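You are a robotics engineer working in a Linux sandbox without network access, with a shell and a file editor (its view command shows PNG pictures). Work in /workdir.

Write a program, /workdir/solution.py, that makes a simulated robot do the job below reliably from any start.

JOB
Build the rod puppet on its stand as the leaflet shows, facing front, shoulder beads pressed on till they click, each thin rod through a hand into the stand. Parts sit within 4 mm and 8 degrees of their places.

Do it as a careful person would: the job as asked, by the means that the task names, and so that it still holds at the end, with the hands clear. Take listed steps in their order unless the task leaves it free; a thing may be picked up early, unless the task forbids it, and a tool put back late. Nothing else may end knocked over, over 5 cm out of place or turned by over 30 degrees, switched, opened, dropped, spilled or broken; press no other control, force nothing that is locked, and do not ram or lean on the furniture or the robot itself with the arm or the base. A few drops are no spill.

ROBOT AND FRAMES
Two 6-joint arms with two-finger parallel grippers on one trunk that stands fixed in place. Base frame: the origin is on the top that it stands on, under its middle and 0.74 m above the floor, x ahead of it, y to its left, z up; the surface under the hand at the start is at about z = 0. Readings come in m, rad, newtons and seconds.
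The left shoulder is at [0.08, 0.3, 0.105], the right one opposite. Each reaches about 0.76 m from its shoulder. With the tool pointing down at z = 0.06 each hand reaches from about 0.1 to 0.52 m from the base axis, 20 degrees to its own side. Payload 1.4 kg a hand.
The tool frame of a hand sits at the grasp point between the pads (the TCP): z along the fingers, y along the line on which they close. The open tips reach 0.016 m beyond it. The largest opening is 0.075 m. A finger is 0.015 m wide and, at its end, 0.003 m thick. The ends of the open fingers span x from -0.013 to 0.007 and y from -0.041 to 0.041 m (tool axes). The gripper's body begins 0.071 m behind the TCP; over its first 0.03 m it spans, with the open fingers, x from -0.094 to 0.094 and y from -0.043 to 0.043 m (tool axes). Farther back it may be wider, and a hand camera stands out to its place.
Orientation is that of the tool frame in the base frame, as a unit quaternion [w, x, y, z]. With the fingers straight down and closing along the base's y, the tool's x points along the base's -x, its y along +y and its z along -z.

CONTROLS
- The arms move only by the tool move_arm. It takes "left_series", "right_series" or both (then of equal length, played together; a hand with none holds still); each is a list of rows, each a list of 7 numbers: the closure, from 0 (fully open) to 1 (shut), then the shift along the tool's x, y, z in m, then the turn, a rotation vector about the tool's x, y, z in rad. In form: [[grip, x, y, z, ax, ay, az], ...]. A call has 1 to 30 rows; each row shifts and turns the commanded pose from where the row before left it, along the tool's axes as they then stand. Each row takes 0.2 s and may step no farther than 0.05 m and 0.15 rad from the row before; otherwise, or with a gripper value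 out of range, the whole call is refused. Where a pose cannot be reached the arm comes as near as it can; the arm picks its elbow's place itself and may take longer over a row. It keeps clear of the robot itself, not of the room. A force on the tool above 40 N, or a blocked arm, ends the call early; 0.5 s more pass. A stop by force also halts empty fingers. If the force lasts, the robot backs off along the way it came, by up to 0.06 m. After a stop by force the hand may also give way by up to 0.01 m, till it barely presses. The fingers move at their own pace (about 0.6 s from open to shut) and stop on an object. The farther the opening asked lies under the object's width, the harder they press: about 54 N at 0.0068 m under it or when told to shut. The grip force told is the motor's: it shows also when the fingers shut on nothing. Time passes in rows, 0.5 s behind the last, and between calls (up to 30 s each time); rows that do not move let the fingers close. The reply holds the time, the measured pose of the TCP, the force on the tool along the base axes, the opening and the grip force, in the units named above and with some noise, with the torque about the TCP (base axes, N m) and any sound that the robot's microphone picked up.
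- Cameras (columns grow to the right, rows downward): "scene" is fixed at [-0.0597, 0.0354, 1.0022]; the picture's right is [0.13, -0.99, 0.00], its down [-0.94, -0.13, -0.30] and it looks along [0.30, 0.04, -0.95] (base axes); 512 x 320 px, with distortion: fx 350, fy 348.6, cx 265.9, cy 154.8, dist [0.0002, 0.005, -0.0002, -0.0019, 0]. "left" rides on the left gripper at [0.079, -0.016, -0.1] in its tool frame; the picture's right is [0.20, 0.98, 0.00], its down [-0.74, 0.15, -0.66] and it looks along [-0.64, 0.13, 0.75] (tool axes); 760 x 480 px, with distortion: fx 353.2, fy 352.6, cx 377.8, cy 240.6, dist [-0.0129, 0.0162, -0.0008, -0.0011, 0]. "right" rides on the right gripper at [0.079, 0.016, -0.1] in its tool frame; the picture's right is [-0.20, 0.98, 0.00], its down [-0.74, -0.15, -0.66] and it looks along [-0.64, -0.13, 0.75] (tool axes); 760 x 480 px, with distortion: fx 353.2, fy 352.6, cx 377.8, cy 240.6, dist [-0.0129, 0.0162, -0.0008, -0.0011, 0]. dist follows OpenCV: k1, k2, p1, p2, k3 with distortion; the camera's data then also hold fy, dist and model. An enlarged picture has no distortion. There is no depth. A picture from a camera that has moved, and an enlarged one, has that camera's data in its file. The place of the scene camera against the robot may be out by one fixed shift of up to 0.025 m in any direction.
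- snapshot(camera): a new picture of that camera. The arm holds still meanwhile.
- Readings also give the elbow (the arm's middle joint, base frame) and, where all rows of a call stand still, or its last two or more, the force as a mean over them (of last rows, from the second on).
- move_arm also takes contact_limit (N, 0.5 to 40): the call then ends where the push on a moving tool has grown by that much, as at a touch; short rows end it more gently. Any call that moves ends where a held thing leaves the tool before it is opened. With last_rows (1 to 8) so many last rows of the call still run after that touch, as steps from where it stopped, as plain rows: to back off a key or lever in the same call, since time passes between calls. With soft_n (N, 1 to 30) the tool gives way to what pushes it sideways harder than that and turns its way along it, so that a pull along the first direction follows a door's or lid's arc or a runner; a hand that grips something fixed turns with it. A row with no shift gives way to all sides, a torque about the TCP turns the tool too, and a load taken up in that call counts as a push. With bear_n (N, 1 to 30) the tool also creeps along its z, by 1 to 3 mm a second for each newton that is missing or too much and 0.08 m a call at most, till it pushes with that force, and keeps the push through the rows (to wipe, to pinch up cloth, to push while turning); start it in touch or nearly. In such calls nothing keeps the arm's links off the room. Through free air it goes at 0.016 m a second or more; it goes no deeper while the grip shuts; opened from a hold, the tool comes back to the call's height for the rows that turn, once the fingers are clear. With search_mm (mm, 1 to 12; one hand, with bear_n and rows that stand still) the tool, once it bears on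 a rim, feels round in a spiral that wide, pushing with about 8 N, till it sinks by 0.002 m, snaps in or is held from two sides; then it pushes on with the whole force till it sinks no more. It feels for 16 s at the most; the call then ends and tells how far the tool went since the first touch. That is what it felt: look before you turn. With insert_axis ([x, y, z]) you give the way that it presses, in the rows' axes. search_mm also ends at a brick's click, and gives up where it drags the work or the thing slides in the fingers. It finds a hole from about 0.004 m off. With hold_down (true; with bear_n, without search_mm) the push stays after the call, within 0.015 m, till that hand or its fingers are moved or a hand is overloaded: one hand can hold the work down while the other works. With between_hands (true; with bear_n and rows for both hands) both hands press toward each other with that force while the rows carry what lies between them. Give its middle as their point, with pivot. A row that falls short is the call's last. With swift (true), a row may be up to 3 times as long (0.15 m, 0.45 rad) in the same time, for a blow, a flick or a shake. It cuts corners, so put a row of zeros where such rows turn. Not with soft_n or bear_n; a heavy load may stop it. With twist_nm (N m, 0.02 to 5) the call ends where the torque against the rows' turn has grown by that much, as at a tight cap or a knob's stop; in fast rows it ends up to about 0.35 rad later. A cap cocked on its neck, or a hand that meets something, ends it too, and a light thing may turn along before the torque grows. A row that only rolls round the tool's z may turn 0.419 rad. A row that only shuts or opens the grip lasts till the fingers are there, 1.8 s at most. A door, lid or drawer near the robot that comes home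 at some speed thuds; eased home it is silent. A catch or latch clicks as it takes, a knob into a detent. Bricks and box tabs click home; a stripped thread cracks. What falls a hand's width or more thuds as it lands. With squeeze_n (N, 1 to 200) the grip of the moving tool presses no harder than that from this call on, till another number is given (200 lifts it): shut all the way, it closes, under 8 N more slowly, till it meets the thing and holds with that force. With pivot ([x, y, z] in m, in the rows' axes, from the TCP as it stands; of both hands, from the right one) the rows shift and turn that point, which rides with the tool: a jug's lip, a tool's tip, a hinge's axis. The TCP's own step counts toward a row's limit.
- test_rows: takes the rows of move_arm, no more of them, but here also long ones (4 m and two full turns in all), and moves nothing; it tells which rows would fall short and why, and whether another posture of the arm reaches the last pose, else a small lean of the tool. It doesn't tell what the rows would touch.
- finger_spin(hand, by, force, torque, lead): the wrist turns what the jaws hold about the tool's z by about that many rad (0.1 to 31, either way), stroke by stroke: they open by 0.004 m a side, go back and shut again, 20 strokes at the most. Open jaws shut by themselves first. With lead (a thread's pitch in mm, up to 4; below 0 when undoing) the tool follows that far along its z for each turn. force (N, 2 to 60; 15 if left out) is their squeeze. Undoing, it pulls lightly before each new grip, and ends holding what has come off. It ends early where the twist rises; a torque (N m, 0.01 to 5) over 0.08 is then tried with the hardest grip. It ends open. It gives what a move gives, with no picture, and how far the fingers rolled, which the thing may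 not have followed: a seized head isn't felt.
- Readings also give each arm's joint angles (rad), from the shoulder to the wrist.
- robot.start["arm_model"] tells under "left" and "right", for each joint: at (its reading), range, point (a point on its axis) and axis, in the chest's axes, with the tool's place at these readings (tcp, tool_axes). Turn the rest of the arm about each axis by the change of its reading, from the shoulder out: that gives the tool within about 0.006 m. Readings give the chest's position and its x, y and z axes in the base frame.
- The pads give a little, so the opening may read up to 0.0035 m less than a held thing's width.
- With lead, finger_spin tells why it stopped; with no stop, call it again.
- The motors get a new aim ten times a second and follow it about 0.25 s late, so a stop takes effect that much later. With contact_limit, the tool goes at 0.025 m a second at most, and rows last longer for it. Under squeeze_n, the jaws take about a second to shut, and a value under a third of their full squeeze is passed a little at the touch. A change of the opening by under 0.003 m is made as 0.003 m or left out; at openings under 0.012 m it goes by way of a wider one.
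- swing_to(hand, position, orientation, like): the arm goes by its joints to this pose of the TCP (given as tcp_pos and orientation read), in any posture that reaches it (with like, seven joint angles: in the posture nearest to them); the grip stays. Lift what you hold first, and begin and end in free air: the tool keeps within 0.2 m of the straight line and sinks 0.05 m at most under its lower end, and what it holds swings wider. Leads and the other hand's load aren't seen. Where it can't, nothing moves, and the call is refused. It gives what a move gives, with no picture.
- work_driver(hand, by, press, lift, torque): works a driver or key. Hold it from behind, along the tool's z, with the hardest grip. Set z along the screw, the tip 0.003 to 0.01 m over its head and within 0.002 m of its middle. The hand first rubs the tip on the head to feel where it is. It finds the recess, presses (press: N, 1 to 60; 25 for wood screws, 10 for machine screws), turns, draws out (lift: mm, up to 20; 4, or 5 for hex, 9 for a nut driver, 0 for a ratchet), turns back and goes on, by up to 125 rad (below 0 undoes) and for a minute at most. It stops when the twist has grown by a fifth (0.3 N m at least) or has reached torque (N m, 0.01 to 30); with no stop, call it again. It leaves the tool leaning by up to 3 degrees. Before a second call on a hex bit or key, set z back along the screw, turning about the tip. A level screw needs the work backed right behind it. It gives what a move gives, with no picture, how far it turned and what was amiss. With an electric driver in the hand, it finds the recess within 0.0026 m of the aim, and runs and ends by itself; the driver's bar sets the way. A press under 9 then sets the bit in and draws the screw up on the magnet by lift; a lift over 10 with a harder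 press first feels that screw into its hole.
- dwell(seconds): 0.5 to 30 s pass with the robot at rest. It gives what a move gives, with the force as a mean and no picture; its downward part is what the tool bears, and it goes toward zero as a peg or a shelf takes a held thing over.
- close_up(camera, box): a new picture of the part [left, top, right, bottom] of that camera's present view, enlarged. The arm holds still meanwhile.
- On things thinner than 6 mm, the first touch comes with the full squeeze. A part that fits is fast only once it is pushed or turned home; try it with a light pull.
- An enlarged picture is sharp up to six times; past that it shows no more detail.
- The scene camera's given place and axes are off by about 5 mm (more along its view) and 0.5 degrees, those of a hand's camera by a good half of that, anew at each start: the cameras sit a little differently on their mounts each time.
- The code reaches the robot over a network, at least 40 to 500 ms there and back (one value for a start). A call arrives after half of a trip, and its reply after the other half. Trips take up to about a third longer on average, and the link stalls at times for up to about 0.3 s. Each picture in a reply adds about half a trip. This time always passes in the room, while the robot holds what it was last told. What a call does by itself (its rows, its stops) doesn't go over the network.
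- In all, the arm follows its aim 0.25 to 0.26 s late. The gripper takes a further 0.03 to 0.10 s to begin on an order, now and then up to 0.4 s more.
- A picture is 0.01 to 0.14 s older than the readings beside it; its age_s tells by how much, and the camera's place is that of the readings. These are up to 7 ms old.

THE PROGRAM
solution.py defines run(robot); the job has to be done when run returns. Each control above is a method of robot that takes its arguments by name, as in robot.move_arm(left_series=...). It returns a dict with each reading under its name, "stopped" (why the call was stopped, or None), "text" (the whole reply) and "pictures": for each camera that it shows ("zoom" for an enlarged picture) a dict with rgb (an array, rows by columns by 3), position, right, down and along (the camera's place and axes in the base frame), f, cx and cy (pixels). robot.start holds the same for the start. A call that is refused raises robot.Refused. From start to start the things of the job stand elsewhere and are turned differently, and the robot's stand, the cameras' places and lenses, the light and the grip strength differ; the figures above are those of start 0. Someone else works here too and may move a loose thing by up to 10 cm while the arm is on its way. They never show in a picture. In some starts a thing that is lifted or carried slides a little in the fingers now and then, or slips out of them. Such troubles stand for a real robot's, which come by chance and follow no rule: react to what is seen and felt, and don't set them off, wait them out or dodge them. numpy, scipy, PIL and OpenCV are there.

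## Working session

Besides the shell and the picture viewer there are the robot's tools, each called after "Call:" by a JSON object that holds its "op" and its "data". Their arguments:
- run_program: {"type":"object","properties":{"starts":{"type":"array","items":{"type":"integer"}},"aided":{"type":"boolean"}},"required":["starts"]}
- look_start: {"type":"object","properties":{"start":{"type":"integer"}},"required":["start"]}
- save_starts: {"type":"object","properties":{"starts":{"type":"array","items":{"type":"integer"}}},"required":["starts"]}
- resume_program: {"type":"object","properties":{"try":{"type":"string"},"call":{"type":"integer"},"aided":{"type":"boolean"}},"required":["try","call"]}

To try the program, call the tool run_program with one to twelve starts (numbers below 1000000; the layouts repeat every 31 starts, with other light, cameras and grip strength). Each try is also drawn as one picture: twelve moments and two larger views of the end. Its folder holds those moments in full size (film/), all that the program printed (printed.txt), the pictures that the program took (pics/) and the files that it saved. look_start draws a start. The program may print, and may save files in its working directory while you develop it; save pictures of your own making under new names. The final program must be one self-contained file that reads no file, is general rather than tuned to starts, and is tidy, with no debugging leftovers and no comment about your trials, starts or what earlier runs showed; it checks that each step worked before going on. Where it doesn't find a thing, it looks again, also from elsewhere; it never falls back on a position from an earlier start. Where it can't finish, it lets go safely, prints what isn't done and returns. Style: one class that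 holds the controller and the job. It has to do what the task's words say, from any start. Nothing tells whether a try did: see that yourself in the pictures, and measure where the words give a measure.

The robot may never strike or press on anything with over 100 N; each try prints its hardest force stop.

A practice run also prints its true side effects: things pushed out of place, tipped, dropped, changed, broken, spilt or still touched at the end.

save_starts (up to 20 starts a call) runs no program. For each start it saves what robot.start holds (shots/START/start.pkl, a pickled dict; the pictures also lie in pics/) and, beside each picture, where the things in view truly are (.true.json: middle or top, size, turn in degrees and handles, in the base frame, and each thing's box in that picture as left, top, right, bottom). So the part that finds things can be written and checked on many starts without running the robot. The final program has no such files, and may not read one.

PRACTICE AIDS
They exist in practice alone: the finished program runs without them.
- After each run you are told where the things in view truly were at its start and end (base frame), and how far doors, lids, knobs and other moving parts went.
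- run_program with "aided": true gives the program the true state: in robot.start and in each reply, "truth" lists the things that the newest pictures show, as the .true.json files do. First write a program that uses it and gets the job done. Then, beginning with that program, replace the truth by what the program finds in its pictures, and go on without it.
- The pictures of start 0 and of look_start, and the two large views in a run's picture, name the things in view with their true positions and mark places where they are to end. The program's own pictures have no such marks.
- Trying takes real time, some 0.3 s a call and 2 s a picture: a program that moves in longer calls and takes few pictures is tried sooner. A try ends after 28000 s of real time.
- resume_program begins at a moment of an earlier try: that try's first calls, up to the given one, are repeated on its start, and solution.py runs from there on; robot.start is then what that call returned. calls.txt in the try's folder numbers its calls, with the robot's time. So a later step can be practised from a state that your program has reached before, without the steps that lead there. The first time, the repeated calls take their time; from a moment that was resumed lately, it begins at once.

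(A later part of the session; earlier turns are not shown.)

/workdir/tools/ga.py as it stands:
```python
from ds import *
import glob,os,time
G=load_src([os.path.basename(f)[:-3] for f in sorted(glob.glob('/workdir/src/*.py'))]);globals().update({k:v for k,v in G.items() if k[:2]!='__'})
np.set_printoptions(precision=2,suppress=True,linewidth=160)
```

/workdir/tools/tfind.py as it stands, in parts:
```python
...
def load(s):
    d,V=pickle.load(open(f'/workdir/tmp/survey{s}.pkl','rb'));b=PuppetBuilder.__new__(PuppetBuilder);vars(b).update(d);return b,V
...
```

```bash
cd /workdir; sed -n 381,731p src/k_job.py; cat tools/dev.py
```

```text
        unknown = [Record(shape=shape([], [box((130, 900), (-900, 900), (0, tallest), GREY)]), pose=np.eye(4))]
        choices = []
        for point in self.chance.choice(points, 6, p=need / need.sum()):
            arm = self.arms[int(point[1] < 0)]
            for joints in viewpoints(arm, point, self.obstacles(arm) + unknown, 3, self.chance)[:60:3]:
                view = self.outlook(arm.side, [joints if a is arm else a.joints for a in self.arms], point, 100).order[0]
                choices.append((need @ shown(view), arm, joints))
        for _, arm, joints in sorted(choices, key=lambda choice: -choice[0])[:5]:
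            with contextlib.suppress(NoWay):
                self.travel(arm, joints, unknown)
                view = self.snapshot(arm)
                if view.located:
                    extend_map(self.chart, view, 0.6)
                return [view] + [self.enlarge(view, project(view, hunch), 2) for hunch in hunches]
        return []

    def seek(self, names, views):
        """Finds the things, looking closer and from elsewhere for as long as some are missing."""
        checked = []
        for turn in range(14):
            fits = {name: self.find(name, views) for name in names}
            names = [name for name in names if name not in self.things]
            if not names:
                return
            hunches = [middle_of(fits[name]) for name in names if fits[name] and fits[name].merit > 0.08]
            hunches = [hunch for hunch in hunches if turn % 3 < 2 and sum(length(hunch - c) < 20 for c in checked) < 2]
            checked += hunches[:1]
            views += self.explore(views, hunches[:1])
        raise Setback("not found: " + ", ".join(names))

    def face_torso(self, views):
        """Settles which side of the torso is its front."""
        torso = self.things["torso"]
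        mark = chest_mark(torso, views, self.around())
        for _ in range(4):
            if abs(mark) > 1.2:
                break
            arm = self.arms[int(torso.pose[1, 3] < 0)]
            postures = viewpoints(arm, middle_of(torso), self.obstacles(arm), 1, self.chance)
            lines = (tool_at(arm, postures) @ arm.mount)[:, :3, 3] - middle_of(torso)
            self.travel(arm, postures[np.argmax(np.minimum(np.abs(unit(lines) @ torso.pose[:3, 0]), 0.8))])
            view = self.snapshot(arm)
            view = self.enlarge(view, project(view, middle_of(torso)), 2.5)
            align(view, torso, self.around())
            mark += chest_mark(torso, [view], self.around())
        if mark < 0:
            torso.pose = torso.pose @ upright(0, 0, np.pi)

    # ------------------------------------------------------------ planning

    def seat_of(self, name):
        """The pose in which a part sits when it is home."""
        step, stand = STEPS[name], self.things["stand"].pose
        frame, yaw = self.things[step.parent].pose @ shift(step.seat), yaw_of(stand)
        if name in HAND_HOLES:
            x, y, _ = apply(stand, HAND_HOLES[name]) - frame[:3, 3]
            yaw = np.arctan2(y, x) - np.arctan2(HAND_RING[1] * np.sign(step.seat[1]), HAND_RING[0])
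        return turned_to(frame, yaw)

    def fitting_strokes(self, arm, name, grips):
        """For each grip: the cost of fitting a part with it, the part's yaw, and how far above its seat to let go."""
        step, seat, others = STEPS[name], self.seat_of(name), self.obstacles(arm, self.things[name])
        turns = [0] if step.kind in ROUND else np.arange(-30, 61, 15) if name in POSTS else np.arange(-180, 180, 20)
        turns = np.radians(turns) * (np.sign(step.seat[1]) or 1)
        drops = np.array([0, 3, 6, 10, 16, 24] if step.depth > 80 else [0])
        options = [best_strokes(arm, step.kind, [seat @ upright(0, 0, turn, drop) for turn in turns], grips,
                                entry_height(name) + HOVER - drop, others) for drop in drops]
        extra = np.add.outer(0.4 * drops, 2.5 * (turns != 0) + 0.5 * np.abs(turns))
        costs = np.concatenate([option.costs for option in options]) + extra.reshape(-1, 1) + grips.cost
        poses = np.concatenate([option.poses for option in options])[costs.argmin(0), np.arange(len(grips))]
        return Record(costs=costs.min(0), drops=drops[costs.argmin(0) // len(turns)], yaws=list(map(yaw_of, poses)))

    def table_strokes(self, arm, thing, frames, grips):
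        return best_strokes(arm, thing.kind, frames, grips, approach_height(thing.kind), self.obstacles(arm, thing))

    def free_spots(self, thing):
        """Poses in which a thing could stand freely on the table, mostly within the reach of both arms."""
        places = self.chance.uniform((120, -450), (520, 450), (600, 2))
        spans = np.array([length(places - arm_base(side)[:2]) for side in SIDES])
        merit = np.minimum(self.free_room(places), 90) - 0.2 * np.maximum(spans.max(0) - 400, 0)
        merit[(self.free_room(places) < 50) | (spans.min(0) < 170)] = -np.inf
        spots = [thing.pose[:2, 3]] if thing.pose[2, 3] < 3 else []
        while len(spots) < 12 and np.isfinite(merit.max()):
            spots.append(places[merit.argmax()])
            merit[length(places - spots[-1]) < 60] = -np.inf
        yaws = [0] if thing.kind in ROUND else np.radians(np.arange(0, 360, 30))
        return np.array([upright(*spot, yaw) for spot in spots for yaw in yaws])

    def plan(self, name):
        """How to take a part: either to fit it, or to stand it where an arm can then take it for fitting."""
        thing, grips, plans = self.things[name], grips_of(STEPS[name].kind), []
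        takes = [self.table_strokes(arm, thing, [thing.pose], grips) for arm in self.arms]
        fits = [2 * self.fitting_strokes(arm, name, grips).costs for arm in self.arms]
        for arm, take, costs in zip(self.arms, takes, fits):
            k = np.argmin(take.costs[0] + costs)
            plans.append(Record(cost=take.costs[0, k] + costs[k], arm=arm, grip=grips[k], start=take.poses[0, k], spot=None))
        if min(plan.cost for plan in plans) > np.min(fits) + 3 + DETOUR and name in LOOSE_PARTS:
            spots = self.free_spots(thing)
            onward = np.full(len(spots), np.inf)
            for arm, costs in zip(self.arms, fits):
                good = np.argsort(costs)[:12]
                onward = np.minimum(onward, (self.table_strokes(arm, thing, spots, grips[good]).costs + costs[good]).min(1))
            spots, onward = spots[np.argsort(onward)[:24]], np.sort(onward)[:24]
            for arm, take in zip(self.arms, takes):
                good = np.argsort(take.costs[0] + grips.cost)[:8 if thing.kind in ROUND else 60]
                put = self.table_strokes(arm, thing, spots, grips[good])
                costs = take.costs[0, good] + grips.cost[good] + put.costs + onward[:, None] + DETOUR
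                m, k = np.unravel_index(costs.argmin(), costs.shape)
                plans.append(Record(cost=costs[m, k], arm=arm, grip=grips[good[k]], start=take.poses[0, good[k]],
                                    spot=put.poses[m, k]))
        plan = min(plans, key=lambda plan: plan.cost)
        if np.isinf(plan.cost):
            raise Setback(f"no arm can take the {name}")
        return plan

    def plan_turn(self, name):
        """How to take a fitted part so as to turn it as far as possible towards its proper heading."""
        thing, grips, plans = self.things[name], grips_of(STEPS[name].kind), []
        angle = yaw_of(invert(thing.pose) @ self.seat_of(name))
        for arm, whole in itertools.product(self.arms, [angle, angle - 2 * np.pi * np.sign(angle)][:1 + (abs(angle) > 2.4)]):
            turns = np.linspace(0, whole, 2 + int(abs(whole) / 0.3))
            costs = self.table_strokes(arm, thing, [thing.pose @ upright(0, 0, turn) for turn in turns], grips).costs
            costs = np.maximum.accumulate(costs) + grips.cost + (4 * np.abs(whole - turns) + 3 * (turns != whole))[:, None]
            m, k = np.unravel_index(costs[1:].argmin(), costs[1:].shape)
            plans.append(Record(cost=costs[m + 1, k], arm=arm, grip=grips[k], start=thing.pose, turns=turns[1:m + 2]))
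        plan = min(plans, key=lambda plan: plan.cost)
        if np.isinf(plan.cost):
            raise Setback(f"no arm can turn the {name}")
        return plan

    # ------------------------------------------------------------ handling

    def inspect(self, arm, thing, spot, slide):
        """Sees, with the hand's own camera, exactly where a thing is that has a spot below the hand."""
        point = apply(thing.pose, spot)
        view = self.snapshot(arm)
        views = [self.enlarge(view, project(view, point), 1.8)]
        if thing.pose[2, 3] < 3:
            thing.doubt = sliding_doubt(thing, slide, 2 * slide)
        else:
            thing.doubt = doubt_of((slide, slide, 0.5), (0.7, 0.7, 3), invert(thing.pose) @ pose(thing.pose[:3, :3], point))
        fit([thing], views, self.around())
        if thing.support * colour_match(thing, views, self.around()) < 0.15:
            raise Missing(f"the {thing.kind} is not where it was")

    def pick(self, name, plan):
        """Closes a hand on a part."""
        thing, arm, tool = self.things[name], plan.arm, plan.grip.tool
        thing.pose, pads = plan.start, apply(tool, PAD)
        self.open_to(arm, opening_for(plan.grip.width))
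        self.travel(arm, joints_for(arm, shift(approach_height(thing.kind) * UP) @ thing.pose @ tool))
        self.inspect(arm, thing, pads, 2.5)
        self.glide(arm, shift(0.7 * approach_height(thing.kind) * UP) @ thing.pose @ tool, 8)
        self.glide(arm, shift(8 * UP) @ thing.pose @ tool, 8)
        self.inspect(arm, thing, pads, 1)
        for _ in range(3):
            self.glide(arm, thing.pose @ tool, 3)
            if length((arm.tool - thing.pose @ tool)[:3, 3]) < 1.1:
                break
        self.open_to(arm, 0)
        if not max(plan.grip.width - 7, 2) < arm.opening < plan.grip.width + 5:
            raise Missing(f"the fingers did not close on the {name}")
        arm.held, arm.width, arm.grip = thing, plan.grip.width, invert(arm.tool) @ thing.pose
        arm.grip[1, 3] -= apply(arm.grip, pads)[1]

    def lift(self, arm):
        low = arm.tool
        for rise in (12, 24, approach_height(arm.held.kind)):
            self.glide(arm, shift(rise * UP) @ low, learning=0)
        self.check_grip(arm)

    def check_grip(self, arm):
        if arm.opening < max(arm.width - 12, 2):
            kind, arm.held = arm.held.kind, None
            raise Missing(f"the {kind} has slipped out of the fingers")

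    def fit_held(self, arm, views, partners=()):
        """Fits the held thing, and those it is to meet, to the views; searches wider if it has slid in the fingers."""
        thing, movers = arm.held, [*partners, arm.held]
        priors, pads, results = [(t.pose, t.doubt) for t in movers], invert(arm.grip) @ shift(PAD), []
        for slide, swivel in ((1.5, 1.5), (4, 7), (8, 14)):
            for mover, prior in zip(movers, priors):
                mover.pose, mover.doubt = prior
            thing.doubt = doubt_of((slide, 1.5, slide), (0.7, swivel, 0.7), pads) + doubt_of(0, (0, 0, 2 * swivel))
            fit(movers, views, self.around())
            results.append((thing.support - 0.01 * slide, [dict(vars(mover)) for mover in movers]))
            if thing.support > 0.42:
                break
        for mover, state in zip(movers, max(results, key=lambda result: result[0])[1]):
            vars(mover).update(state)
        if thing.support < 0.2:
            raise Setback(f"the {thing.kind} is not seen in the hand")
        arm.grip = invert(arm.tool) @ thing.pose

    def look_at_load(self, arm):
        self.check_grip(arm)
        outlook = self.outlook(arm.side, [a.joints for a in self.arms], apply(arm.tool, PAD) - 15 * UP, 60)
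        self.fit_held(arm, [self.enlarge(*outlook.order)])

    def carry(self, arm, frame, height, pace=5.0, learning=0.3):
        """Moves the held thing to a height on a frame's axis. Gives where its foot then is in that frame."""
        self.glide(arm, frame @ shift(height * UP) @ invert(arm.grip), pace, learning)
        self.check_grip(arm)
        return apply(invert(frame), arm.held.pose[:3, 3])

    def let_go(self, arm, rise):
        arm.held, low = None, arm.tool
        self.open_to(arm, opening_for(arm.width))
        self.glide(arm, shift(min(rise, 15) * UP) @ low)
        self.glide(arm, shift(rise * UP) @ low, 10)

    def stand_down(self, arm, spot):
        """Stands the held thing on the table."""
        thing, height = arm.held, approach_height(arm.held.kind)
        self.travel(arm, joints_for(arm, shift(height * UP) @ spot @ invert(arm.grip)))
        self.snapshot(arm)
        self.look_at_load(arm)
        self.carry(arm, spot, 6, 8)
        self.carry(arm, spot, -2, 2.5, 0)
        thing.pose = upright(*thing.pose[:2, 3], yaw_of(thing.pose))
        self.let_go(arm, height)
        self.inspect(arm, thing, thing.shape.middle, 2.5)

    def measure(self, arm, parent, mouth, depth):
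        """Sees the held thing against the mouth (a point of the parent) that it is to enter."""
        path = joints_for(arm, np.array([shift(-down * UP) @ arm.tool for down in np.linspace(0, depth + HOVER, 4)]))
        swept = [part for joints in path[joint_room(path) > -0.5] for part in arm_things(arm, joints, WIDEST)]
        point = (apply(parent.pose, mouth) + arm.held.pose[:3, 3]) / 2
        views = self.observe([parent, arm.held], point, 55, 0.55, [self.other(arm)], swept)
        for view in views:
            align(view, parent, self.around())
        parent.doubt = doubt_of(0.3, 0.1) if parent.kind == "stand" else doubt_of((1, 1, 0.4), (1, 1, 2), shift(mouth))
        self.fit_held(arm, views, [parent])
        if parent.support < 0.2:
            raise Setback(f"the {parent.kind} is not seen")

    def engage(self, arm, parent, mouth, yaw, depth):
        """Brings the held thing's foot a little way into, or onto, the parent's mouth. Gives the frame there."""
        for _ in range(8):
            self.measure(arm, parent, mouth, depth)
            frame = turned_to(parent.pose @ shift(mouth), yaw)
            foot = apply(invert(frame), arm.held.pose[:3, 3])
            if not 2 < foot[2] < 12 or length(foot[:2]) > 5:
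                self.carry(arm, frame, 8)
                continue
            for _ in range(4):
                foot = self.carry(arm, frame, 3.5, 2.5)
                if length(foot[:2]) < 0.7 and foot[2] < 6:
                    break
            if any(self.carry(arm, frame, height, 2, 0)[2] < -3.7 for height in (-5.5, -8)):
                return frame
            self.carry(arm, frame, 7, learning=0)
        raise Setback(f"the {arm.held.kind} does not go onto the {parent.kind}")

    def lower(self, arm, frame, depth):
        """Slides the held thing down a frame's axis; where it sticks, eases it and tries it at another slant."""
        reached, slant, stalls = apply(invert(frame), arm.held.pose[:3, 3])[2], np.eye(4), 0
        while reached > 1 - depth and stalls < 14:
            before, aim = reached, max(reached - 14, -depth - 2)
            reached = aim + self.carry(arm, frame @ shift(aim * UP) @ slant, 0, 5, 0)[2]
            if before - reached > 0.3 * (before - aim):
                continue
            if reached < 3.5 - depth:
                break
            stalls += 1
            slant = pose(rotation(0.02 * np.sqrt(stalls - 1) * np.array([np.cos(2.4 * stalls), np.sin(2.4 * stalls), 0])))
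            self.carry(arm, frame @ shift((reached + 3) * UP) @ slant, 0, 5, 0)
        return reached < 3.5 - depth

    def press(self, arm, frame):
        """Presses the held bead straight down, harder and harder, until it clicks. Tells whether it did."""
        self.clicked, first = False, apply(invert(frame), arm.held.pose[:3, 3])
        lean = -frame[:3, 2] @ point_slopes(arm, arm.joints, arm.grip[:3, 3])[:3] / STIFFNESS
        start = arm.joints + joint_lags(arm, arm.joints)[0]
        for force in range(6, 31, 4):
            self.play(arm, np.linspace(arm.command, start + force * lean, 4)[1:], slack=1)
            if self.clicked or length(apply(invert(frame), arm.held.pose[:3, 3])[:2] - first[:2]) > 7:
                break
        self.play(arm, np.linspace(arm.command, start, 6)[1:])
        return self.clicked

    def mount(self, arm, name):
        """Puts the held part in its place on the puppet."""
        step, parent = STEPS[name], self.things[STEPS[name].parent]
        self.look_at_load(arm)
        slack = [(shift(rise * UP) @ invert(arm.grip), arm.width, rise) for rise in (0, 1.5, 3)]
        stroke = self.fitting_strokes(arm, name, grip_table(slack))
        if np.isinf(stroke.costs.min()):
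            raise Setback(f"the {name} cannot be fitted as it is held")
        yaw, drop = stroke.yaws[stroke.costs.argmin()], stroke.drops[stroke.costs.argmin()]
        above = turned_to(self.seat_of(name), yaw) @ shift((entry_height(name) + HOVER) * UP)
        self.travel(arm, joints_for(arm, above @ invert(arm.grip)))
        if name in THREADED_ARMS:
            ring = HAND_RING * [1, np.sign(step.seat[1]), 1]
            frame = self.engage(arm, self.things[THREADED_ARMS[name]], ring, yaw, entry_height(name))
            self.lower(arm, frame, 14)
            self.lower(arm, turned_to(self.seat_of(name), yaw), -step.depth - 9)
        frame = self.engage(arm, parent, step.seat + step.depth * UP, yaw, step.depth)
        if step.kind == "bead":
            self.press(arm, frame)
        else:
            self.lower(arm, frame, step.depth - drop)
        arm.held.pose = turned_to(self.seat_of(name), yaw_of(arm.held.pose))
        self.let_go(arm, step.depth - drop + HOVER)

    def is_home(self, name):
        """Looks whether a part sits in its place, whatever its heading."""
        thing = self.things[name]
        top = apply(thing.pose, max(height_of(thing.kind) - 25, thing.shape.middle[2]) * UP)
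        views = self.observe([thing], top, 70, 0.9, self.arms)
        thing.doubt = doubt_of((1, 1, 1.5), (1, 1, 5))
        fit([thing], views, self.around())
        return thing.support > 0.2 and length(thing.pose[:3, 3] - self.seat_of(name)[:3, 3]) < 3

    def face_front(self, name):
        """Turns a fitted part on its seat until it has its proper heading."""
        thing = self.things[name]
        for _ in range(6):
            if not self.is_home(name):
                raise Missing(f"the {name} does not sit in its place")
            if thing.kind in ROUND or abs(yaw_of(invert(thing.pose) @ self.seat_of(name))) < (0.2 if name in POSTS else 0.06):
                return
            self.park_both()
            plan = self.plan_turn(name)
            self.pick(name, plan)
            start = thing.pose
            for turn in plan.turns - yaw_of(invert(plan.start) @ start):
                self.carry(plan.arm, start @ upright(0, 0, turn), 1, 8, 0)
            self.let_go(plan.arm, approach_height(thing.kind))
        raise Setback(f"the {name} does not face front")

    def add_part(self, name):
        for _ in range(3):
            self.park_both()
            plan = self.plan(name)
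            self.pick(name, plan)
            self.lift(plan.arm)
            self.stored.discard(name)
            if plan.spot is not None:
                self.stand_down(plan.arm, plan.spot)
                continue
            self.mount(plan.arm, name)
            self.face_front(name)
            self.built.append(name)
            return

    def look_around(self):
        views = self.survey()
        self.lay_out_room(views)
        self.seek([*HOLDERS, *LOOSE_PARTS], views)
        self.face_torso(views)
"""dev harness: log.txt, fit overlays (ov/), state pickles per step (state_<step>.pkl) for resume (tmp/resume.txt = path of state)"""
import os
os.environ['OPENBLAS_NUM_THREADS']='1'
from dv import overlay
from ga import *
import traceback
cv2.setNumThreads(1)
S=Record(calls=0,t=0,n=0,reply=None,steps=0,plays=[])
def log(*a):
    with open('log.txt','a') as f: print('%4d %4.0f'%(S.calls,S.t),*a,file=f)
def v(x,p=1): return '('+' '.join('%.*f'%(p,a) for a in np.ravel(x))+')'
class Spy:
    def __init__(s,r): s.r=r;s.start=r.start;s.Refused=r.Refused
    def __getattr__(s,n):
        def call(**k):
            try: r=getattr(s.r,n)(**k)
            except s.Refused as e: log('REFUSED',n,str(e)[:200]);raise
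            S.calls+=1;S.t=r.get('t',S.t)
            if 'left_opening' in r: S.reply=r
            if r.get('stopped'): log('STOPPED',r['stopped'])
            for l in r['text'].split('\n'):
                if any(w in l.lower() for w in('heard','short','clear of')): log('TEXT',l[:200])
            return r
        return call
def wrap(name,before=None,after=None):
    f=getattr(PuppetBuilder,name,None)
    if not f: return
    def g(b,*a,**k):
        if before: before(b,*a,**k)
        try: r=f(b,*a,**k)
        except Setback as e:
            if not hasattr(e,'seen'): e.seen=1;log('SETBACK',name,type(e).__name__,e)
            raise
        if after: after(r,b,*a,**k)
        return r
    setattr(PuppetBuilder,name,g)
def force(arm): return v(S.reply[arm.side+'_contact_force'],0)
def ov(b,tag,things,views):
    os.makedirs('ov',exist_ok=True);ims=[]
    for w in views:
        im=(255*(w.rgb/255)**.8).astype(np.uint8)
        for t,c in zip(things[::-1],((0,255,255),(255,0,255),(0,255,0))):
            for p in project(w,visible_edges(t,w,[o for o in b.around()+w.robot if o is not t]).points): cv2.circle(im,(int(p[0]*16),int(p[1]*16)),16,c,-1,cv2.LINE_AA,4)
        ims.append(im[:,120:640] if im.shape[1]>700 else im)
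    if ims: mont('ov/%04d_%s.jpg'%(S.calls,tag),ims,len(ims))
_fit=G['fit']
def fit2(m,views,things):
    p=[t.pose for t in m];dd=[t.doubt for t in m];_fit(m,views,things)
    if S.steps and m:
        os.makedirs('fits',exist_ok=True)
        V=[Record(**{**vars(w),'order':0,'sighting':0,'rgb':cv2.imencode('.jpg',w.rgb[...,::-1],[cv2.IMWRITE_JPEG_QUALITY,97,cv2.IMWRITE_JPEG_SAMPLING_FACTOR,cv2.IMWRITE_JPEG_SAMPLING_FACTOR_444])[1]}) for w in views]
        f='fits/%04d_%s.pkl'%(S.calls,m[-1].kind.replace(' ',''))
        if not os.path.exists(f): pickle.dump((m,V,things,list(zip(p,dd))),open(f,'wb'))
        log('  fit',''.join(w.camera[0] for w in views),*['%s s%d/%d d%s r%s'%(t.kind,100*t.support,t.shown,v(t.pose[:3,3]-q[:3,3]),v(np.degrees(Rotation.from_matrix(t.pose[:3,:3]@q[:3,:3].T).as_rotvec()))) for t,q in zip(m,p)]);ov(S.b,m[-1].kind.replace(' ',''),m,views)
G['fit']=fit2
def save(b,name):
    S.steps+=1
    r=b.robot;b.robot=None;pickle.dump((vars(b),S.calls),open('state_%s.pkl'%name.replace(' ','_'),'wb'));b.robot=r;log('=== STEP',name,'cpu %.0f'%time.process_time())
def pl(p,b,n): log('plan',n,p.arm.side,'tilt %d w%d cost %.1f at%s'%(np.degrees(np.arcsin(p.grip.tool[2,0])),p.grip.width,p.cost,v(p.start[:3,3],0)),'spot'+v(p.spot[:2,3],0) if getattr(p,'spot',None) is not None else '',v(getattr(p,'turns',[])[-1:],2))
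wrap('add_part',save);wrap('plan',None,pl);wrap('plan_turn',None,pl)
wrap('find',None,lambda r,b,n,*a,**k:log('find',n,n in b.things,r and ('%.2f'%r.merit,v(r.pose[:3,3],0))))
wrap('explore',None,lambda r,b,V,h:log('explore',len(h),[(w.camera,getattr(w,'located',0)) for w in r]))
wrap('carry',None,lambda r,b,arm,f,h,*a,**k:log('  carry %.1f'%h,v(r),'F',force(arm),'op %.1f'%arm.opening))
wrap('pick',None,lambda r,b,n,p:log('picked op %.1f'%p.arm.opening,'off',v(apply(p.arm.grip@p.grip.tool,PAD)-PAD)))
wrap('measure',None,lambda r,b,arm,par,m,*a:log(' measured',v(apply(invert(par.pose@shift(m)),arm.held.pose[:3,3])),'tilt',v(np.degrees(arm.held.pose[:2,2])),v(np.degrees(par.pose[:2,2]))))
wrap('is_home',None,lambda r,b,n:log('home',n,r,v(to_step(invert(b.seat_of(n))@b.things[n].pose)*[1,1,1,57.3,57.3,57.3])))
wrap('let_go',lambda b,*a:log('let go'))
_cm=G['chest_mark']
def cm(*a):
    r=_cm(*a);log('chest %.2f'%r);return r
G['chest_mark']=cm
_play=PuppetBuilder.play
def play2(b,arm,P,*a,**k):
    q0,c0=arm.joints,arm.command
    try: return _play(b,arm,P,*a,**k)
    finally:
        r=S.reply;S.plays.append(dict(call=S.calls,side=arm.side,q0=q0,c0=c0,P=np.array(P),q=arm.joints,F=r[arm.side+'_contact_force'],T=r[arm.side+'_ft_torque'],raw=r[arm.side+'_joint angles'],by=[f.name for f in traceback.extract_stack() if f.filename=='src'],held=arm.held and arm.held.kind,text=r['text'],other=b.other(arm).joints))
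PuppetBuilder.play=play2
def run(robot):
    r=Spy(robot)
    try:
        if robot.start.get('t',99)>1:
            w=open('/workdir/tmp/resume.txt').read().split();k=os.getcwd().split('start')[1].split('_')[0]
            d,S.calls=pickle.load(open('/workdir/runs/'+[x for x in w if x.split('/')[0].split('start')[1].split('_')[0]==k][0],'rb'))
            b=S.b=PuppetBuilder.__new__(PuppetBuilder);vars(b).update(d);b.robot=r
            for t in b.things.values(): t.shape=SHAPES[t.kind]
            b.take_readings(r.dwell(seconds=0.5))
        else:
            b=S.b=PuppetBuilder(r);b.look_around()
        if os.path.exists('/workdir/tmp/exp.py'): exec(open('/workdir/tmp/exp.py').read(),{**globals(),'b':b});return
        for n in STEPS:
            if n not in b.built: b.add_part(n)
        b.park_both();print('done')
    except Exception as e:
        log('ERROR',[(f.name,f.lineno) for f in traceback.extract_tb(e.__traceback__) if f.filename=="src"],repr(e));print(b.built[-1:],repr(e))
    pickle.dump(S.plays,open('plays.pkl','wb'))
```

```bash
cd /workdir; ls runs | tr '\n' ' '; du -sh runs; df -h . | tail -1; f=$(ls shots/0/pics/*scene*.true.json); python -c "
import json,sys
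d=json.load(open('$f'))
for t in (d if isinstance(d,list) else d.get('things',d)): print(t)
"; cat tools/ga.py tools/lg.sh tools/fits.py tools/ed.py; cat tools/pfit2.py
```

```text
002_start0 003_start5 004_start0 005_start0 005_start13 005_start8 006_start0 006_start13 006_start8 007_start0 007_start10 007_start13 007_start3 007_start8 008_start0 008_start1 008_start10 008_start13 008_start2 008_start3 008_start4 008_start5 008_start6 008_start7 008_start8 008_start9 009_start0 009_start4 010_start0 011_start0 011_start4 012_start0 013_start0 013_start1 013_start2 013_start3 013_start4 013_start5 014_start0 015_start0 016_start0 016_start3 016_start4 016_start5 2.1G	runs
/dev/vda        252G  4.4G   77G   6% /
{'name': 'thick main rod', 'centre': [0.392, -0.166, 0.101], 'size': [0.012, 0.012, 0.19], 'yaw': -99.0, 'tilt': 0, 'foot_top_z': [0.006, 0.196], 'box': [350, 88, 371, 118]}
{'name': 'batik puppet skirt', 'centre': [0.185, 0.06, 0.039], 'size': [0.056, 0.056, 0.078], 'yaw': -83.0, 'tilt': 0, 'foot_top_z': [0.0, 0.078], 'box': [259, 161, 278, 183]}
{'name': 'red sash ring', 'centre': [0.247, 0.126, 0.007], 'size': [0.04, 0.04, 0.014], 'yaw': 142.0, 'tilt': 0, 'foot_top_z': [0.0, 0.014], 'box': [243, 143, 256, 157]}
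{'name': 'green puppet torso', 'centre': [0.341, 0.271, 0.027], 'size': [0.074, 0.031, 0.053], 'yaw': -53.0, 'tilt': 0, 'foot_top_z': [0.0, 0.053], 'box': [194, 103, 217, 120]}
{'name': 'blue collar', 'centre': [0.241, 0.307, 0.006], 'size': [0.036, 0.036, 0.012], 'yaw': -45.0, 'tilt': 0, 'foot_top_z': [0.0, 0.012], 'box': [182, 138, 195, 151]}
{'name': 'white-faced puppet head', 'centre': [0.334, 0.16, 0.036], 'size': [0.043, 0.063, 0.072], 'yaw': 126.0, 'tilt': 0, 'foot_top_z': [0.0, 0.072], 'box': [234, 107, 248, 127]}
{'name': 'gold puppet crown', 'centre': [0.393, 0.372, 0.021], 'size': [0.038, 0.038, 0.042], 'yaw': 37.0, 'tilt': 0, 'foot_top_z': [0.0, 0.042], 'box': [176, 89, 184, 102]}
{'name': 'red-cuffed puppet arm', 'centre': [0.117, -0.109, 0.054], 'size': [0.03, 0.06, 0.06], 'yaw': -64.0, 'tilt': 3, 'foot_top_z': [0.023, 0.086], 'box': [318, 188, 331, 215]}
{'name': 'thin hand rod', 'centre': [0.379, -0.243, 0.07], 'size': [0.012, 0.012, 0.128], 'yaw': -99.0, 'tilt': 3, 'foot_top_z': [0.006, 0.134], 'box': [376, 107, 393, 124]}
{'name': 'blue-cuffed puppet arm', 'centre': [0.157, -0.192, 0.054], 'size': [0.03, 0.06, 0.06], 'yaw': -64.0, 'tilt': 3, 'foot_top_z': [0.023, 0.086], 'box': [352, 179, 362, 205]}
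{'name': 'thin hand rod', 'centre': [0.368, -0.312, 0.07], 'size': [0.012, 0.012, 0.128], 'yaw': -99.0, 'tilt': 3, 'foot_top_z': [0.006, 0.134], 'box': [399, 113, 417, 131]}
{'name': 'red shoulder bead', 'centre': [0.26, -0.335, 0.008], 'size': [0.014, 0.014, 0.015], 'yaw': -99.0, 'tilt': 0, 'foot_top_z': [0.0, 0.015], 'box': [402, 165, 408, 170]}
{'name': 'red shoulder bead', 'centre': [0.298, -0.358, 0.008], 'size': [0.014, 0.014, 0.015], 'yaw': 131.0, 'tilt': 0, 'foot_top_z': [0.0, 0.015], 'box': [410, 153, 416, 159]}
{'name': 'rod holder', 'centre': [0.375, -0.239, 0.013], 'size': [0.22, 0.07, 0.026], 'yaw': -99.0, 'tilt': 0, 'foot_top_z': [0.0, 0.026], 'box': [336, 104, 415, 148]}
{'name': 'red paint tin', 'centre': [0.604, -0.388, 0.025], 'size': [0.054, 0.054, 0.05], 'yaw': -99.0, 'tilt': 0, 'foot_top_z': [0.0, 0.05]}
{'name': 'white paint tin', 'centre': [0.568, -0.449, 0.025], 'size': [0.054, 0.054, 0.05], 'yaw': -59.0, 'tilt': 0, 'foot_top_z': [0.0, 0.05], 'box': [442, 72, 447, 88]}
from ds import *
import glob,os,time
G=load_src([os.path.basename(f)[:-3] for f in sorted(glob.glob('/workdir/src/*.py'))]);globals().update({k:v for k,v in G.items() if k[:2]!='__'})
np.set_printoptions(precision=2,suppress=True,linewidth=160)
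#!/bin/bash
# lg.sh run from to : compact log
awk -v a=$2 -v b=$3 '$1+0>=a && $1+0<=b' /workdir/runs/$1/log.txt | cut -c1-4,10-190 | sed 's/ F (.*op.*//; s/-0\.0/0/g; s/\b0\.0\b/0/g' | tr -s ' ' | awk '{if($2=="carry"){$1="";$2="";printf " >%s",$0}else printf "\n%s",$0}' | tr -s ' '; echo
from ga import *
def loadfit(f):
    m,V,things,pri=pickle.load(open(f,'rb'))
    for v in V: v.rgb=cv2.imdecode(v.rgb,1)[...,::-1].copy()
    for t in [*things,*m]:
        if hasattr(t,'kind'): t.shape=SHAPES[t.kind]
    return m,V,things,pri
def draw(things,w,others,size=380):
    E=[visible_edges(t,w,[o for o in others+w.robot if o is not t]) for t in things];P=project(w,E[-1].points)
    if len(P)<3: return np.zeros((size,size,3),np.uint8)
    m=(P.min(0)+P.max(0))/2;k=size/(np.ptp(P,axis=0).max()*1.25+8);A=np.array([[k,0,size/2-k*m[0]],[0,k,size/2-k*m[1]]])
    im=cv2.warpAffine(w.rgb,A,(size,size),flags=cv2.INTER_CUBIC);im=(255*(im/255)**0.75).astype(np.uint8)
    for e in E:
        for p in project(w,e.points)@A[:,:2].T+A[:,2]: cv2.circle(im,(int(p[0]*16),int(p[1]*16)),14,(0,255,255),-1,cv2.LINE_AA,4)
    return im
def sub(f,a,b):
    f='/workdir/src/'+f+'.py';s=open(f).read();assert a in s,a;open(f,'w').write(s.replace(a,b,1))
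def redef(f,text):
    "replace the def (method or function) of the same name by the text"
    import re
    f='/workdir/src/'+f+'.py';s=open(f).read();text=text.strip('\n')+'\n'
    ind,name=re.search(r'^( *)def (\w+)\(',text,re.M).groups()
    m=re.search(r'^%sdef %s\(.*\n(?:\n*%s +\S.*\n)*'%(ind,name,ind),s,re.M);assert m,name
    open(f,'w').write(s[:m.start()]+text+s[m.end():])
from fits import *
import re
from scipy.spatial import cKDTree
R=np.radians
def shapes_of(text,kinds):
    i=text.index('SHAPES = {');j=text.index('\n}\n',i)
    items=re.split(r'\n    (?=")',text[i:j])
    g=dict(G);exec(text[:i]+'SHAPES = {'+''.join('\n'+it for it in items[1:] if it.split('"')[1] in kinds)+'\n}',g);return g['SHAPES']
def pfit(regions,obs,iters=5,sig=0.7,write=True):
    """obs: list of (thing, views, others, doubt)"""
    text=open('/workdir/src/b_parts.py').read();sp=[]
    for a,b in regions:
        i=text.index(a);j=text.index(b,i+len(a))
        sp+=[(i+m.start(),i+m.end()) for m in re.finditer(r'-?\d+\.\d+',text[i:j])]
    sp.sort();x0=np.array([float(text[a:b]) for a,b in sp]);x=x0.copy();kinds={o[0].kind for o in obs}
    def mk(x,f='%.4f'):
        t=text
        for (a,b),v in list(zip(sp,x))[::-1]: t=t[:a]+f%v+t[b:]
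        return t
    P0=[o[0].pose for o in obs]
    for it in range(iters):
        S=shapes_of(mk(x),kinds);Sp=[shapes_of(mk(x+0.013*e),kinds) for e in np.eye(len(x))]
        nv=sum(len(o[1]) for o in obs);n=len(x)+6*len(obs)+3*nv;H=np.zeros((n,n));b=np.zeros(n);H[:len(x),:len(x)]=np.eye(len(x))/sig**2;b[:len(x)]=(x0-x)/sig**2;c=len(x);rs=[]
        for (t,vs,oth,d),p0 in zip(obs,P0):
            t.shape=S[t.kind];t.doubt=d
            if it==0: search(t,vs,oth)
            refine([t],vs,oth,[(p0,d)]);c0=c;c+=6;H[c0:c,c0:c]=np.linalg.inv(d);b[c0:c]=H[c0:c,c0:c]@to_step(invert(t.pose)@p0)
            for v in vs:
                H[c:c+3,c:c+3]=np.eye(3)/0.25**2;c+=3;e=expected_edges(t,v,oth,600)
                if not e: continue
                gap,cl=measure_edges(v,e,1.5 if it<2 else 0.8);eye=apply(invert(t.pose),v.pose[:3,3]);spc=max(1.2,2.5*length(t.shape.middle-eye)/v.f)
                loc=apply(invert(t.pose),e.points);nl=e.normals@t.pose[:3,:3];J=np.zeros((len(loc),n))
                for k,s in enumerate(Sp):
                    q=line_points(s[t.kind],eye,spc)[0];dd,ii=cKDTree(q).query(loc);J[:,k]=np.where(dd<0.06,((q[ii]-loc)*nl).sum(1)/0.013,0)
                J[:,c0:c0+6]=(e.moves*e.normals).sum(2).T;J[:,c-3:c]=e.normals
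                w=cl**2/(1+(gap/(0.8 if it<2 else 0.4))**2)/0.25**2;H+=J.T*w@J;b+=J.T*w@gap;rs.append(np.sum(np.abs(gap)*cl)/cl.sum())
        x=x+np.linalg.solve(H,b)[:len(x)]
    print(kinds,np.round(rs,2),[round(o[0].support,2) for o in obs])
    S=shapes_of(mk(x),kinds)
    for (t,vs,oth,d),p0 in zip(obs,P0): t.shape=S[t.kind];refine([t],vs,oth,[(p0,d)])
    if write: open('/workdir/src/b_parts.py','w').write(mk(x,'%.1f'))
def gather(kind,runs,n,seed=0):
    O=[];F=[f for r in runs for f in sorted(glob.glob(f'/workdir/runs/{r}*/fits/*_{kind.replace(" ","")}.pkl'))]
    for f in np.random.default_rng(seed).permutation(F):
        m,V,things,pri=loadfit(f);t=m[-1]
        if t.support<0.4: continue
        if t.pose[2,3]<1.5: t.pose=upright(*t.pose[:2,3],yaw_of(t.pose));d=doubt_of((1,1,.3),(.05,.05,2))
        else: d=doubt_of(1,1.5)
        O.append((t,V,[o for o in things if o is not t],d))
        if len(O)==n: break
    return O
if __name__=='__main__':
    kind=sys.argv[1];O=gather(kind,sys.argv[2].split(','),22)
    pfit([('    "%s": shape('%kind,')),\n    "' if kind!='crown' else '\n}')] if 'arm' not in kind else [('def puppet_arm','SHAPES = {')],O,4)
    mont('/workdir/tmp/m.jpg',[draw([t],v,o,300) for t,V,o,d in O for v in V][:8],4)
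```

```bash
cd /workdir; ls runs/016_start3 runs/016_start3/ov | tr '\n' ' '; cat runs/016_start3/log.txt | cut -c1-170 | grep -v carry | head -120
```

```text
runs/016_start3: calls.txt film film.png fits log.txt ov pics plays.pkl printed.txt solution.py state_blue_arm.pkl state_first_bead.pkl state_main_rod.pkl state_red_arm.pkl state_sash.pkl state_skirt.pkl state_torso.pkl  runs/016_start3/ov: 0059_mainrod.jpg 0063_mainrod.jpg 0070_mainrod.jpg 0076_mainrod.jpg 0081_mainrod.jpg 0093_mainrod.jpg 0099_skirt.jpg 0103_skirt.jpg 0109_skirt.jpg 0116_skirt.jpg 0120_skirt.jpg 0143_skirt.jpg 0149_sash.jpg 0153_sash.jpg 0160_sash.jpg 0164_sash.jpg 0167_sash.jpg 0181_sash.jpg 0187_torso.jpg 0191_torso.jpg 0199_torso.jpg 0203_torso.jpg 0206_torso.jpg 0221_torso.jpg 0227_redarm.jpg 0231_redarm.jpg 0238_redarm.jpg 0241_redarm.jpg 0244_redarm.jpg 0253_redarm.jpg 0262_redarm.jpg 0267_bluearm.jpg 0271_bluearm.jpg 0278_bluearm.jpg 0281_bluearm.jpg 0284_bluearm.jpg 0294_bluearm.jpg 0299_bead.jpg 0303_bead.jpg 0309_bead.jpg 0313_bead.jpg 0316_bead.jpg 0331_bead.jpg   46   83 find stand True ('0.56', '(396 125 0)')
  46   83 find rod holder True ('0.73', '(426 -136 0)')
  46   83 find arm holder True ('0.69', '(273 -71 0)')
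  46   83 find skirt True ('0.43', '(457 300 0)')
  46   83 find torso True ('0.35', '(481 531 0)')
  46   83 find head True ('0.54', '(366 241 0)')
  46   83 find crown True ('0.37', '(290 498 0)')
  46   83 find sash True ('0.89', '(272 257 0)')
  46   83 find collar True ('0.60', '(249 173 -0)')
  46   83 find first bead False ('0.17', '(328 -251 -0)')
  46   83 find second bead False ('0.17', '(328 -251 -0)')
  50  122 explore 1 [('right', True), ('right', 0)]
  50  122 find first bead True ('0.45', '(230 -194 -0)')
  50  122 find second bead True ('0.27', '(328 -251 -0)')
  50  122 chest 0.46
  53  131 chest 0.93
  53  131 === STEP main rod cpu 40
  55  143 plan main rod left tilt -48 w12 cost 5.5 at(444 -62 8)  ()
  59  150   fit l main rod s83/33 d(-1.3 0.4 0.1) r(-0.2 0.0 -0.0)
  63  155   fit l main rod s78/51 d(0.6 1.3 0.4) r(0.3 -0.0 0.0)
  66  161 picked op 11.0 off (0.2 0.0 0.1)
  70  168   fit l main rod s66/38 d(-1.0 0.1 1.1) r(-0.0 0.3 -0.0)
  76  187   fit srr stand s66/681 d(-0.0 -0.0 0.4) r(0.3 -0.2 0.1) main rod s84/120 d(0.8 -1.5 -1.6) r(0.5 -0.6 0.0)
  76  187  measured (1.0 2.2 15.6) tilt (-0.4 -0.5) (-0.2 -0.2)
  81  197   fit srr stand s68/665 d(0.0 -0.2 0.3) r(0.1 -0.1 -0.1) main rod s87/110 d(0.5 -0.4 0.5) r(-0.2 -0.2 0.0)
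  81  197  measured (0.8 1.8 8.6) tilt (-0.2 -0.3) (-0.3 -0.4)
  88  211 let go
  93  216   fit lr main rod s78/103 d(-0.1 -0.3 2.0) r(-0.6 -0.3 -0.0)
  93  216 home main rod True (0.0 0.3 2.0 -0.1 0.8 -109.9)
  93  216 === STEP skirt cpu 44
  95  227 plan skirt left tilt -59 w39 cost 5.6 at(457 300 0)  ()
  99  236   fit l skirt s70/132 d(0.6 -1.7 0.1) r(-0.0 -0.0 0.0)
 103  241   fit l skirt s72/128 d(-0.5 0.1 0.0) r(-0.0 0.0 -0.0)
 105  246 picked op 38.5 off (0.3 0.0 0.5)
 109  252   fit l skirt s63/157 d(-2.0 0.1 1.1) r(-0.1 1.5 -0.0)
 116  275   fit lrr main rod s60/99 d(-0.9 -0.5 0.2) r(0.0 0.3 -0.0) skirt s73/474 d(2.5 2.3 -1.7) r(2.4 -1.5 -0.0)
 116  275  measured (2.9 0.5 14.8) tilt (-1.5 -2.5) (-0.3 0.2)
 120  284   fit rr main rod s69/96 d(-0.5 2.8 0.2) r(1.1 0.2 0.0) skirt s76/289 d(0.1 -2.5 1.2) r(0.9 -0.4 -0.0)
 120  284  measured (-3.1 -0.5 8.8) tilt (0.1 -0.8) (-0.1 -0.8)
 138  317 let go
 143  325   fit rs skirt s71/191 d(2.0 0.4 0.6) r(-0.0 -1.2 -0.0)
 143  325 home skirt True (-1.9 -0.7 0.6 -1.1 0.9 -90.3)
 143  325 === STEP sash cpu 50
 145  335 plan sash left tilt -48 w39 cost 5.9 at(272 257 0)  ()
 149  343   fit l sash s61/124 d(4.8 1.1 0.0) r(-0.0 0.0 -0.0)
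 153  347   fit l sash s52/121 d(0.1 0.4 0.0) r(-0.0 0.0 -0.0)
 156  353 picked op 38.3 off (0.5 0.0 1.1)
 160  359   fit l sash s51/114 d(-1.2 -0.6 0.3) r(-2.5 2.3 0.0)
 164  370   fit lr main rod s79/82 d(1.1 -2.6 0.0) r(-0.8 -0.1 -0.0) sash s42/200 d(-2.9 -0.2 -0.8) r(0.9 1.2 0.0)
 164  370  measured (-2.5 2.7 18.1) tilt (0.7 -1.5) (-0.2 -0.0)
 167  373   fit lr main rod s77/86 d(-0.2 -0.6 -0.1) r(-0.2 0.1 -0.0) sash s59/196 d(-2.3 0.5 1.8) r(-0.8 -3.6 0.0)
 167  373  measured (-1.2 3.3 11.5) tilt (-4.1 1.0) (-0.1 0.1)
 176  391 let go
 181  397   fit rs sash s58/128 d(-1.7 1.5 -0.2) r(0.6 0.0 0.0)
 181  397 home sash True (1.9 -1.2 -0.2 -0.3 -0.6 -110.0)
 181  397 === STEP torso cpu 53
 183  407 plan torso left tilt -42 w64 cost 7.2 at(481 531 0)  ()
 187  414   fit l torso s66/260 d(-0.7 -0.3 0.1) r(-0.0 0.0 -0.1)
 191  418   fit l torso s55/260 d(0.1 -0.2 0.2) r(0.0 0.0 0.4)
 195  426 picked op 62.7 off (-0.9 -0.0 0.8)
 199  432   fit l torso s55/260 d(0.2 0.1 1.2) r(-0.0 -0.1 0.2)
 203  443   fit lr main rod s87/69 d(0.3 -1.5 -0.0) r(-0.5 -0.3 -0.0) torso s52/502 d(2.5 -2.0 1.5) r(0.6 -0.8 0.9)
 203  443  measured (-0.4 -3.4 20.2) tilt (-0.6 -0.3) (-0.4 0.7)
 206  446   fit lr main rod s88/62 d(0.7 1.7 0.1) r(0.3 -0.2 0.0) torso s52/520 d(-0.9 -2.1 0.0) r(-0.3 0.3 -1.0)
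 206  446  measured (-4.6 0.3 8.0) tilt (0.1 1.1) (-0.6 0.3)
 216  465 let go
 221  472   fit rs torso s55/333 d(-1.2 0.6 0.5) r(0.1 0.6 1.2)
 221  472 home torso True (1.3 -0.5 0.5 0.0 -0.6 0.9)
 221  472 === STEP red arm cpu 57
 223  481 plan red arm left tilt -48 w15 cost 6.4 at(284 -30 72)  ()
 227  488   fit l red arm s62/142 d(2.2 -2.4 0.6) r(0.5 -0.4 -0.1)
 231  493   fit l red arm s64/181 d(-0.8 0.7 -0.1) r(0.5 0.3 -0.2)
 234  499 picked op 14.3 off (-0.4 0.0 0.8)
 238  504   fit l red arm s68/241 d(-0.3 0.8 1.2) r(2.4 0.3 1.8)
 241  511   fit ls torso s59/461 d(0.1 0.4 0.0) r(-0.1 0.0 -0.9) red arm s71/417 d(-0.7 -2.8 2.5) r(-1.7 -0.5 1.5)
 241  511  measured (1.9 4.4 19.6) tilt (-0.5 1.7) (-0.0 0.3)
 244  514   fit ls torso s60/492 d(-0.3 -0.1 0.1) r(-0.0 -0.0 -0.2) red arm s73/366 d(0.3 1.3 0.3) r(0.2 -0.1 0.2)
 244  514  measured (1.3 0.3 9.5) tilt (-0.2 0.0) (-0.0 0.3)
 253  528   fit ls torso s61/490 d(-0.0 0.3 0.0) r(0.1 0.1 -0.6) red arm s72/370 d(-1.0 -0.1 -0.2) r(-0.2 -0.2 -0.1)
 253  528  measured (1.7 0.7 6.3) tilt (-0.6 0.5) (0.0 0.2)
 257  537 let go
 262  542   fit ls red arm s76/315 d(1.2 -0.8 -1.1) r(-0.1 -2.1 0.4)
 262  542 home red arm True (-1.3 0.5 -1.1 -0.3 2.1 -0.9)
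 262  542 === STEP blue arm cpu 61
 263  548 plan blue arm right tilt -48 w15 cost 5.8 at(285 -112 73)  ()
 267  554   fit r blue arm s73/150 d(0.8 0.7 0.7) r(-0.1 0.1 -0.7)
 271  559   fit r blue arm s68/180 d(-0.0 -0.4 -0.0) r(-0.4 -0.4 -0.0)
 274  565 picked op 14.1 off (0.2 0.0 -0.2)
 278  571   fit r blue arm s70/260 d(-0.2 -0.8 0.6) r(-0.0 -0.3 0.4)
 281  577   fit rs torso s56/412 d(0.1 -0.4 0.2) r(0.4 0.1 -1.1) blue arm s72/403 d(1.1 2.2 2.7) r(0.6 -0.1 -0.3)
 281  577  measured (-2.3 -2.6 22.1) tilt (-0.4 -0.6) (0.2 -0.2)
 284  580   fit rs torso s48/365 d(-0.2 -0.0 0.2) r(0.2 0.2 -0.1) blue arm s72/379 d(-0.3 -0.2 -0.2) r(0.2 -0.2 0.3)
 284  580  measured (1.8 0.6 7.6) tilt (0.0 -0.7) (0.4 -0.4)
 289  590 let go
 294  595   fit rs blue arm s77/343 d(0.7 -0.1 -0.6) r(-0.4 -1.8 -0.3)
 294  595 home blue arm True (-0.7 -0.0 -0.6 0.2 1.9 0.4)
 294  595 === STEP first bead cpu 65
 295  602 plan first bead left tilt -35 w14 cost 5.0 at(230 -194 -0)  ()
 299  609   fit l bead s82/84 d(-0.3 0.7 0.0) r(0.0 -0.0 0.0)
 303  614   fit l bead s85/80 d(-0.0 -0.2 -0.0) r(0.0 0.0 -0.0)
 305  618 picked op 12.5 off (-0.2 -0.0 1.1)
 309  624   fit l bead s90/49 d(0.0 -0.1 1.1) r(-1.3 -0.5 -0.0)
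 313  638   fit lr torso s53/495 d(0.5 0.8 -0.2) r(-0.3 -0.8 -0.3) bead s85/72 d(-0.4 -2.5 4.0) r(-0.4 0.1 0.0)
 313  638  measured (1.2 5.6 23.7) tilt (1.0 -0.2) (-0.4 -0.1)
 316  641   fit lr torso s51/484 d(-0.0 -0.2 0.1) r(-0.2 0.1 -0.0) bead s79/58 d(0.3 0.8 -0.8) r(-0.0 -0.1 0.0)
 316  641  measured (1.1 2.6 9.4) tilt (-0.5 0.2) (-0.4 0.1)
 326  659 let go
 331  664   fit lr bead s52/150 d(-2.3 -0.4 -3.0) r(-1.5 0.2 -0.0)
 331  664 home first bead False (2.2 0.7 -3.0 0.7 1.9 -139.7)
 331  664 SETBACK add_part Missing the first bead does not sit in its place
 331  664 ERROR [('add_part', 1937), ('face_front', 1914)] Missing('the first bead does not sit in its place')
```

```bash
cd /workdir; tools/lg.sh 016_start4 338 375 | cut -c1-260; cat tmp/pl.py; tools/lg.sh 016_start3 112 124;  tools/lg.sh 016_start3 200 210
```

```text
 340 picked op 12.5 off (1.3 0 0.2)
 344 fit r bead s89/52 d(-0.3 0 0.8) r(-0.5 -0.5 0)
 349 fit rl torso s48/415 d(-0.7 -0.3 0.1) r(0 -0.7 -3.8) bead s83/81 d(1.0 0.8 0) r(-0.5 0.2 0)
 349 measured (2.1 5.1 4.7) tilt (1.8 2.5) (-0.6 0.5) > 8.0 (0 6.9 -1.7)
 352 fit rl torso s44/409 d(-1.5 0.5 0.4) r(-0.4 0.3 -6.1) bead s62/84 d(-0.8 -0.7 -1.0) r(-0.6 0.2 0)
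 352 measured (4.3 8.1 -3.0) tilt (0.8 2.3) (-0.2 1.0) > 8.0 (-0.8 3.1 -2.3)
 355 fit rl torso s27/405 d(0.7 0.2 0) r(0.1 -0.3 -2.1) bead s57/93 d(-1.8 -0.4 0.5) r(0.1 -0.5 0)
 355 measured (3.0 4.5 -1.9) tilt (-0.2 2.1) (-0.5 0.8) > 8.0 (0.7 3.3 1.4)
 359 fit rsl torso s40/445 d(-0.8 -0.5 0.3) r(-0.2 -0.3 -5.2) bead s72/103 d(-0.5 1.5 0.1) r(0.3 -0.1 0)
 359 measured (4.4 1.5 1.4) tilt (-0.6 1.0) (-0.6 1.1) > 8.0 (1.7 3.3 1.5)
 363 fit rsl torso s38/454 d(-0.2 -0.6 0.1) r(-0.2 0 -0.5) bead s62/103 d(-0.5 -0.3 0.5) r(-0.2 0.4 0)
 363 measured (2.8 3.0 2.0) tilt (0.6 2.3) (-0.7 1.3) > 3.5 (2.0 2.7 0.5) > 3.5 (1.8 2.4 -0.3) > 3.5 (1.7 2.3 -0.4) > 3.5 (1.2 2.4 0.4) > -5.5 (-0.4 -8.9 -1.1) > -8.0 (-0.6 -8.6 -1.6) > 7.0 (0.5 1.5 2.8)
 373 fit rsl torso s38/478 d(-0.5 1.5 -0.2) r(0.3 0.2 -2.4) bead s52/115 d(-1.6 -0.3 -0.6) r(0 0.1 0)
 373 measured (2.1 3.4 2.3) tilt (-0.2 1.9) (-0.4 1.0) > 3.5 (-1.2 -0.5 3.9) > 3.5 (-0.5 1.6 -0.2)
import sys;sys.path.insert(0,'/workdir/tools')
from ga import *
def J6(side,q):
    T=link_frames(side,q)[3];M=link_frames(side,q+1e-5*np.eye(6))[3]
    return np.r_[(M[:,:3,3]-T[:3,3]).T/1e-2,Rotation.from_matrix(M[:,:3,:3]@T[:3,:3].T).as_rotvec().T/1e-5]
if __name__=='__main__':
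  P=pickle.load(open(f'runs/{sys.argv[1]}/plays.pkl','rb'))
  for p in P[-int(sys.argv[2]):]:
    tau=-J6(p['side'],p['q']).T@np.r_[p['F'],p['T']]
    print(p['call'],p['by'][-1],((p['P'][-1]-p['q'])*1000).round(),tau,p['F'],link_frames(p['side'],p['q'])[3][:3,3].round(1))
  print(P[-1]['text'][:1200])

 116 fit lrr main rod s60/99 d(-0.9 -0.5 0.2) r(0 0.3 0) skirt s73/474 d(2.5 2.3 -1.7) r(2.4 -1.5 0)
 116 measured (2.9 0.5 14.8) tilt (-1.5 -2.5) (-0.3 0.2) > 8.0 (-1.6 0.6 8.5)
 120 fit rr main rod s69/96 d(-0.5 2.8 0.2) r(1.1 0.2 0) skirt s76/289 d(0.1 -2.5 1.2) r(0.9 -0.4 0)
 120 measured (-3.1 -0.5 8.8) tilt (0.1 -0.8) (-0.1 -0.8) > 3.5 (0.4 1.5 0.8) > 3.5 (-0.6 1.0 1.9) > 3.5 (-0.4 0.2 3.0) > -5.5 (-0.1 1.8 -8.3)

 203 fit lr main rod s87/69 d(0.3 -1.5 0) r(-0.5 -0.3 0) torso s52/502 d(2.5 -2.0 1.5) r(0.6 -0.8 0.9)
 203 measured (-0.4 -3.4 20.2) tilt (-0.6 -0.3) (-0.4 0.7) > 8.0 (1.4 1.6 8.1)
 206 fit lr main rod s88/62 d(0.7 1.7 0.1) r(0.3 -0.2 0) torso s52/520 d(-0.9 -2.1 0) r(-0.3 0.3 -1.0)
 206 measured (-4.6 0.3 8.0) tilt (0.1 1.1) (-0.6 0.3) > 3.5 (0.6 0.7 3.8) > 3.5 (0.4 0.6 3.9) > 3.5 (0.1 0.1 4.0) > -5.5 (0.1 1.2 -5.7)
```

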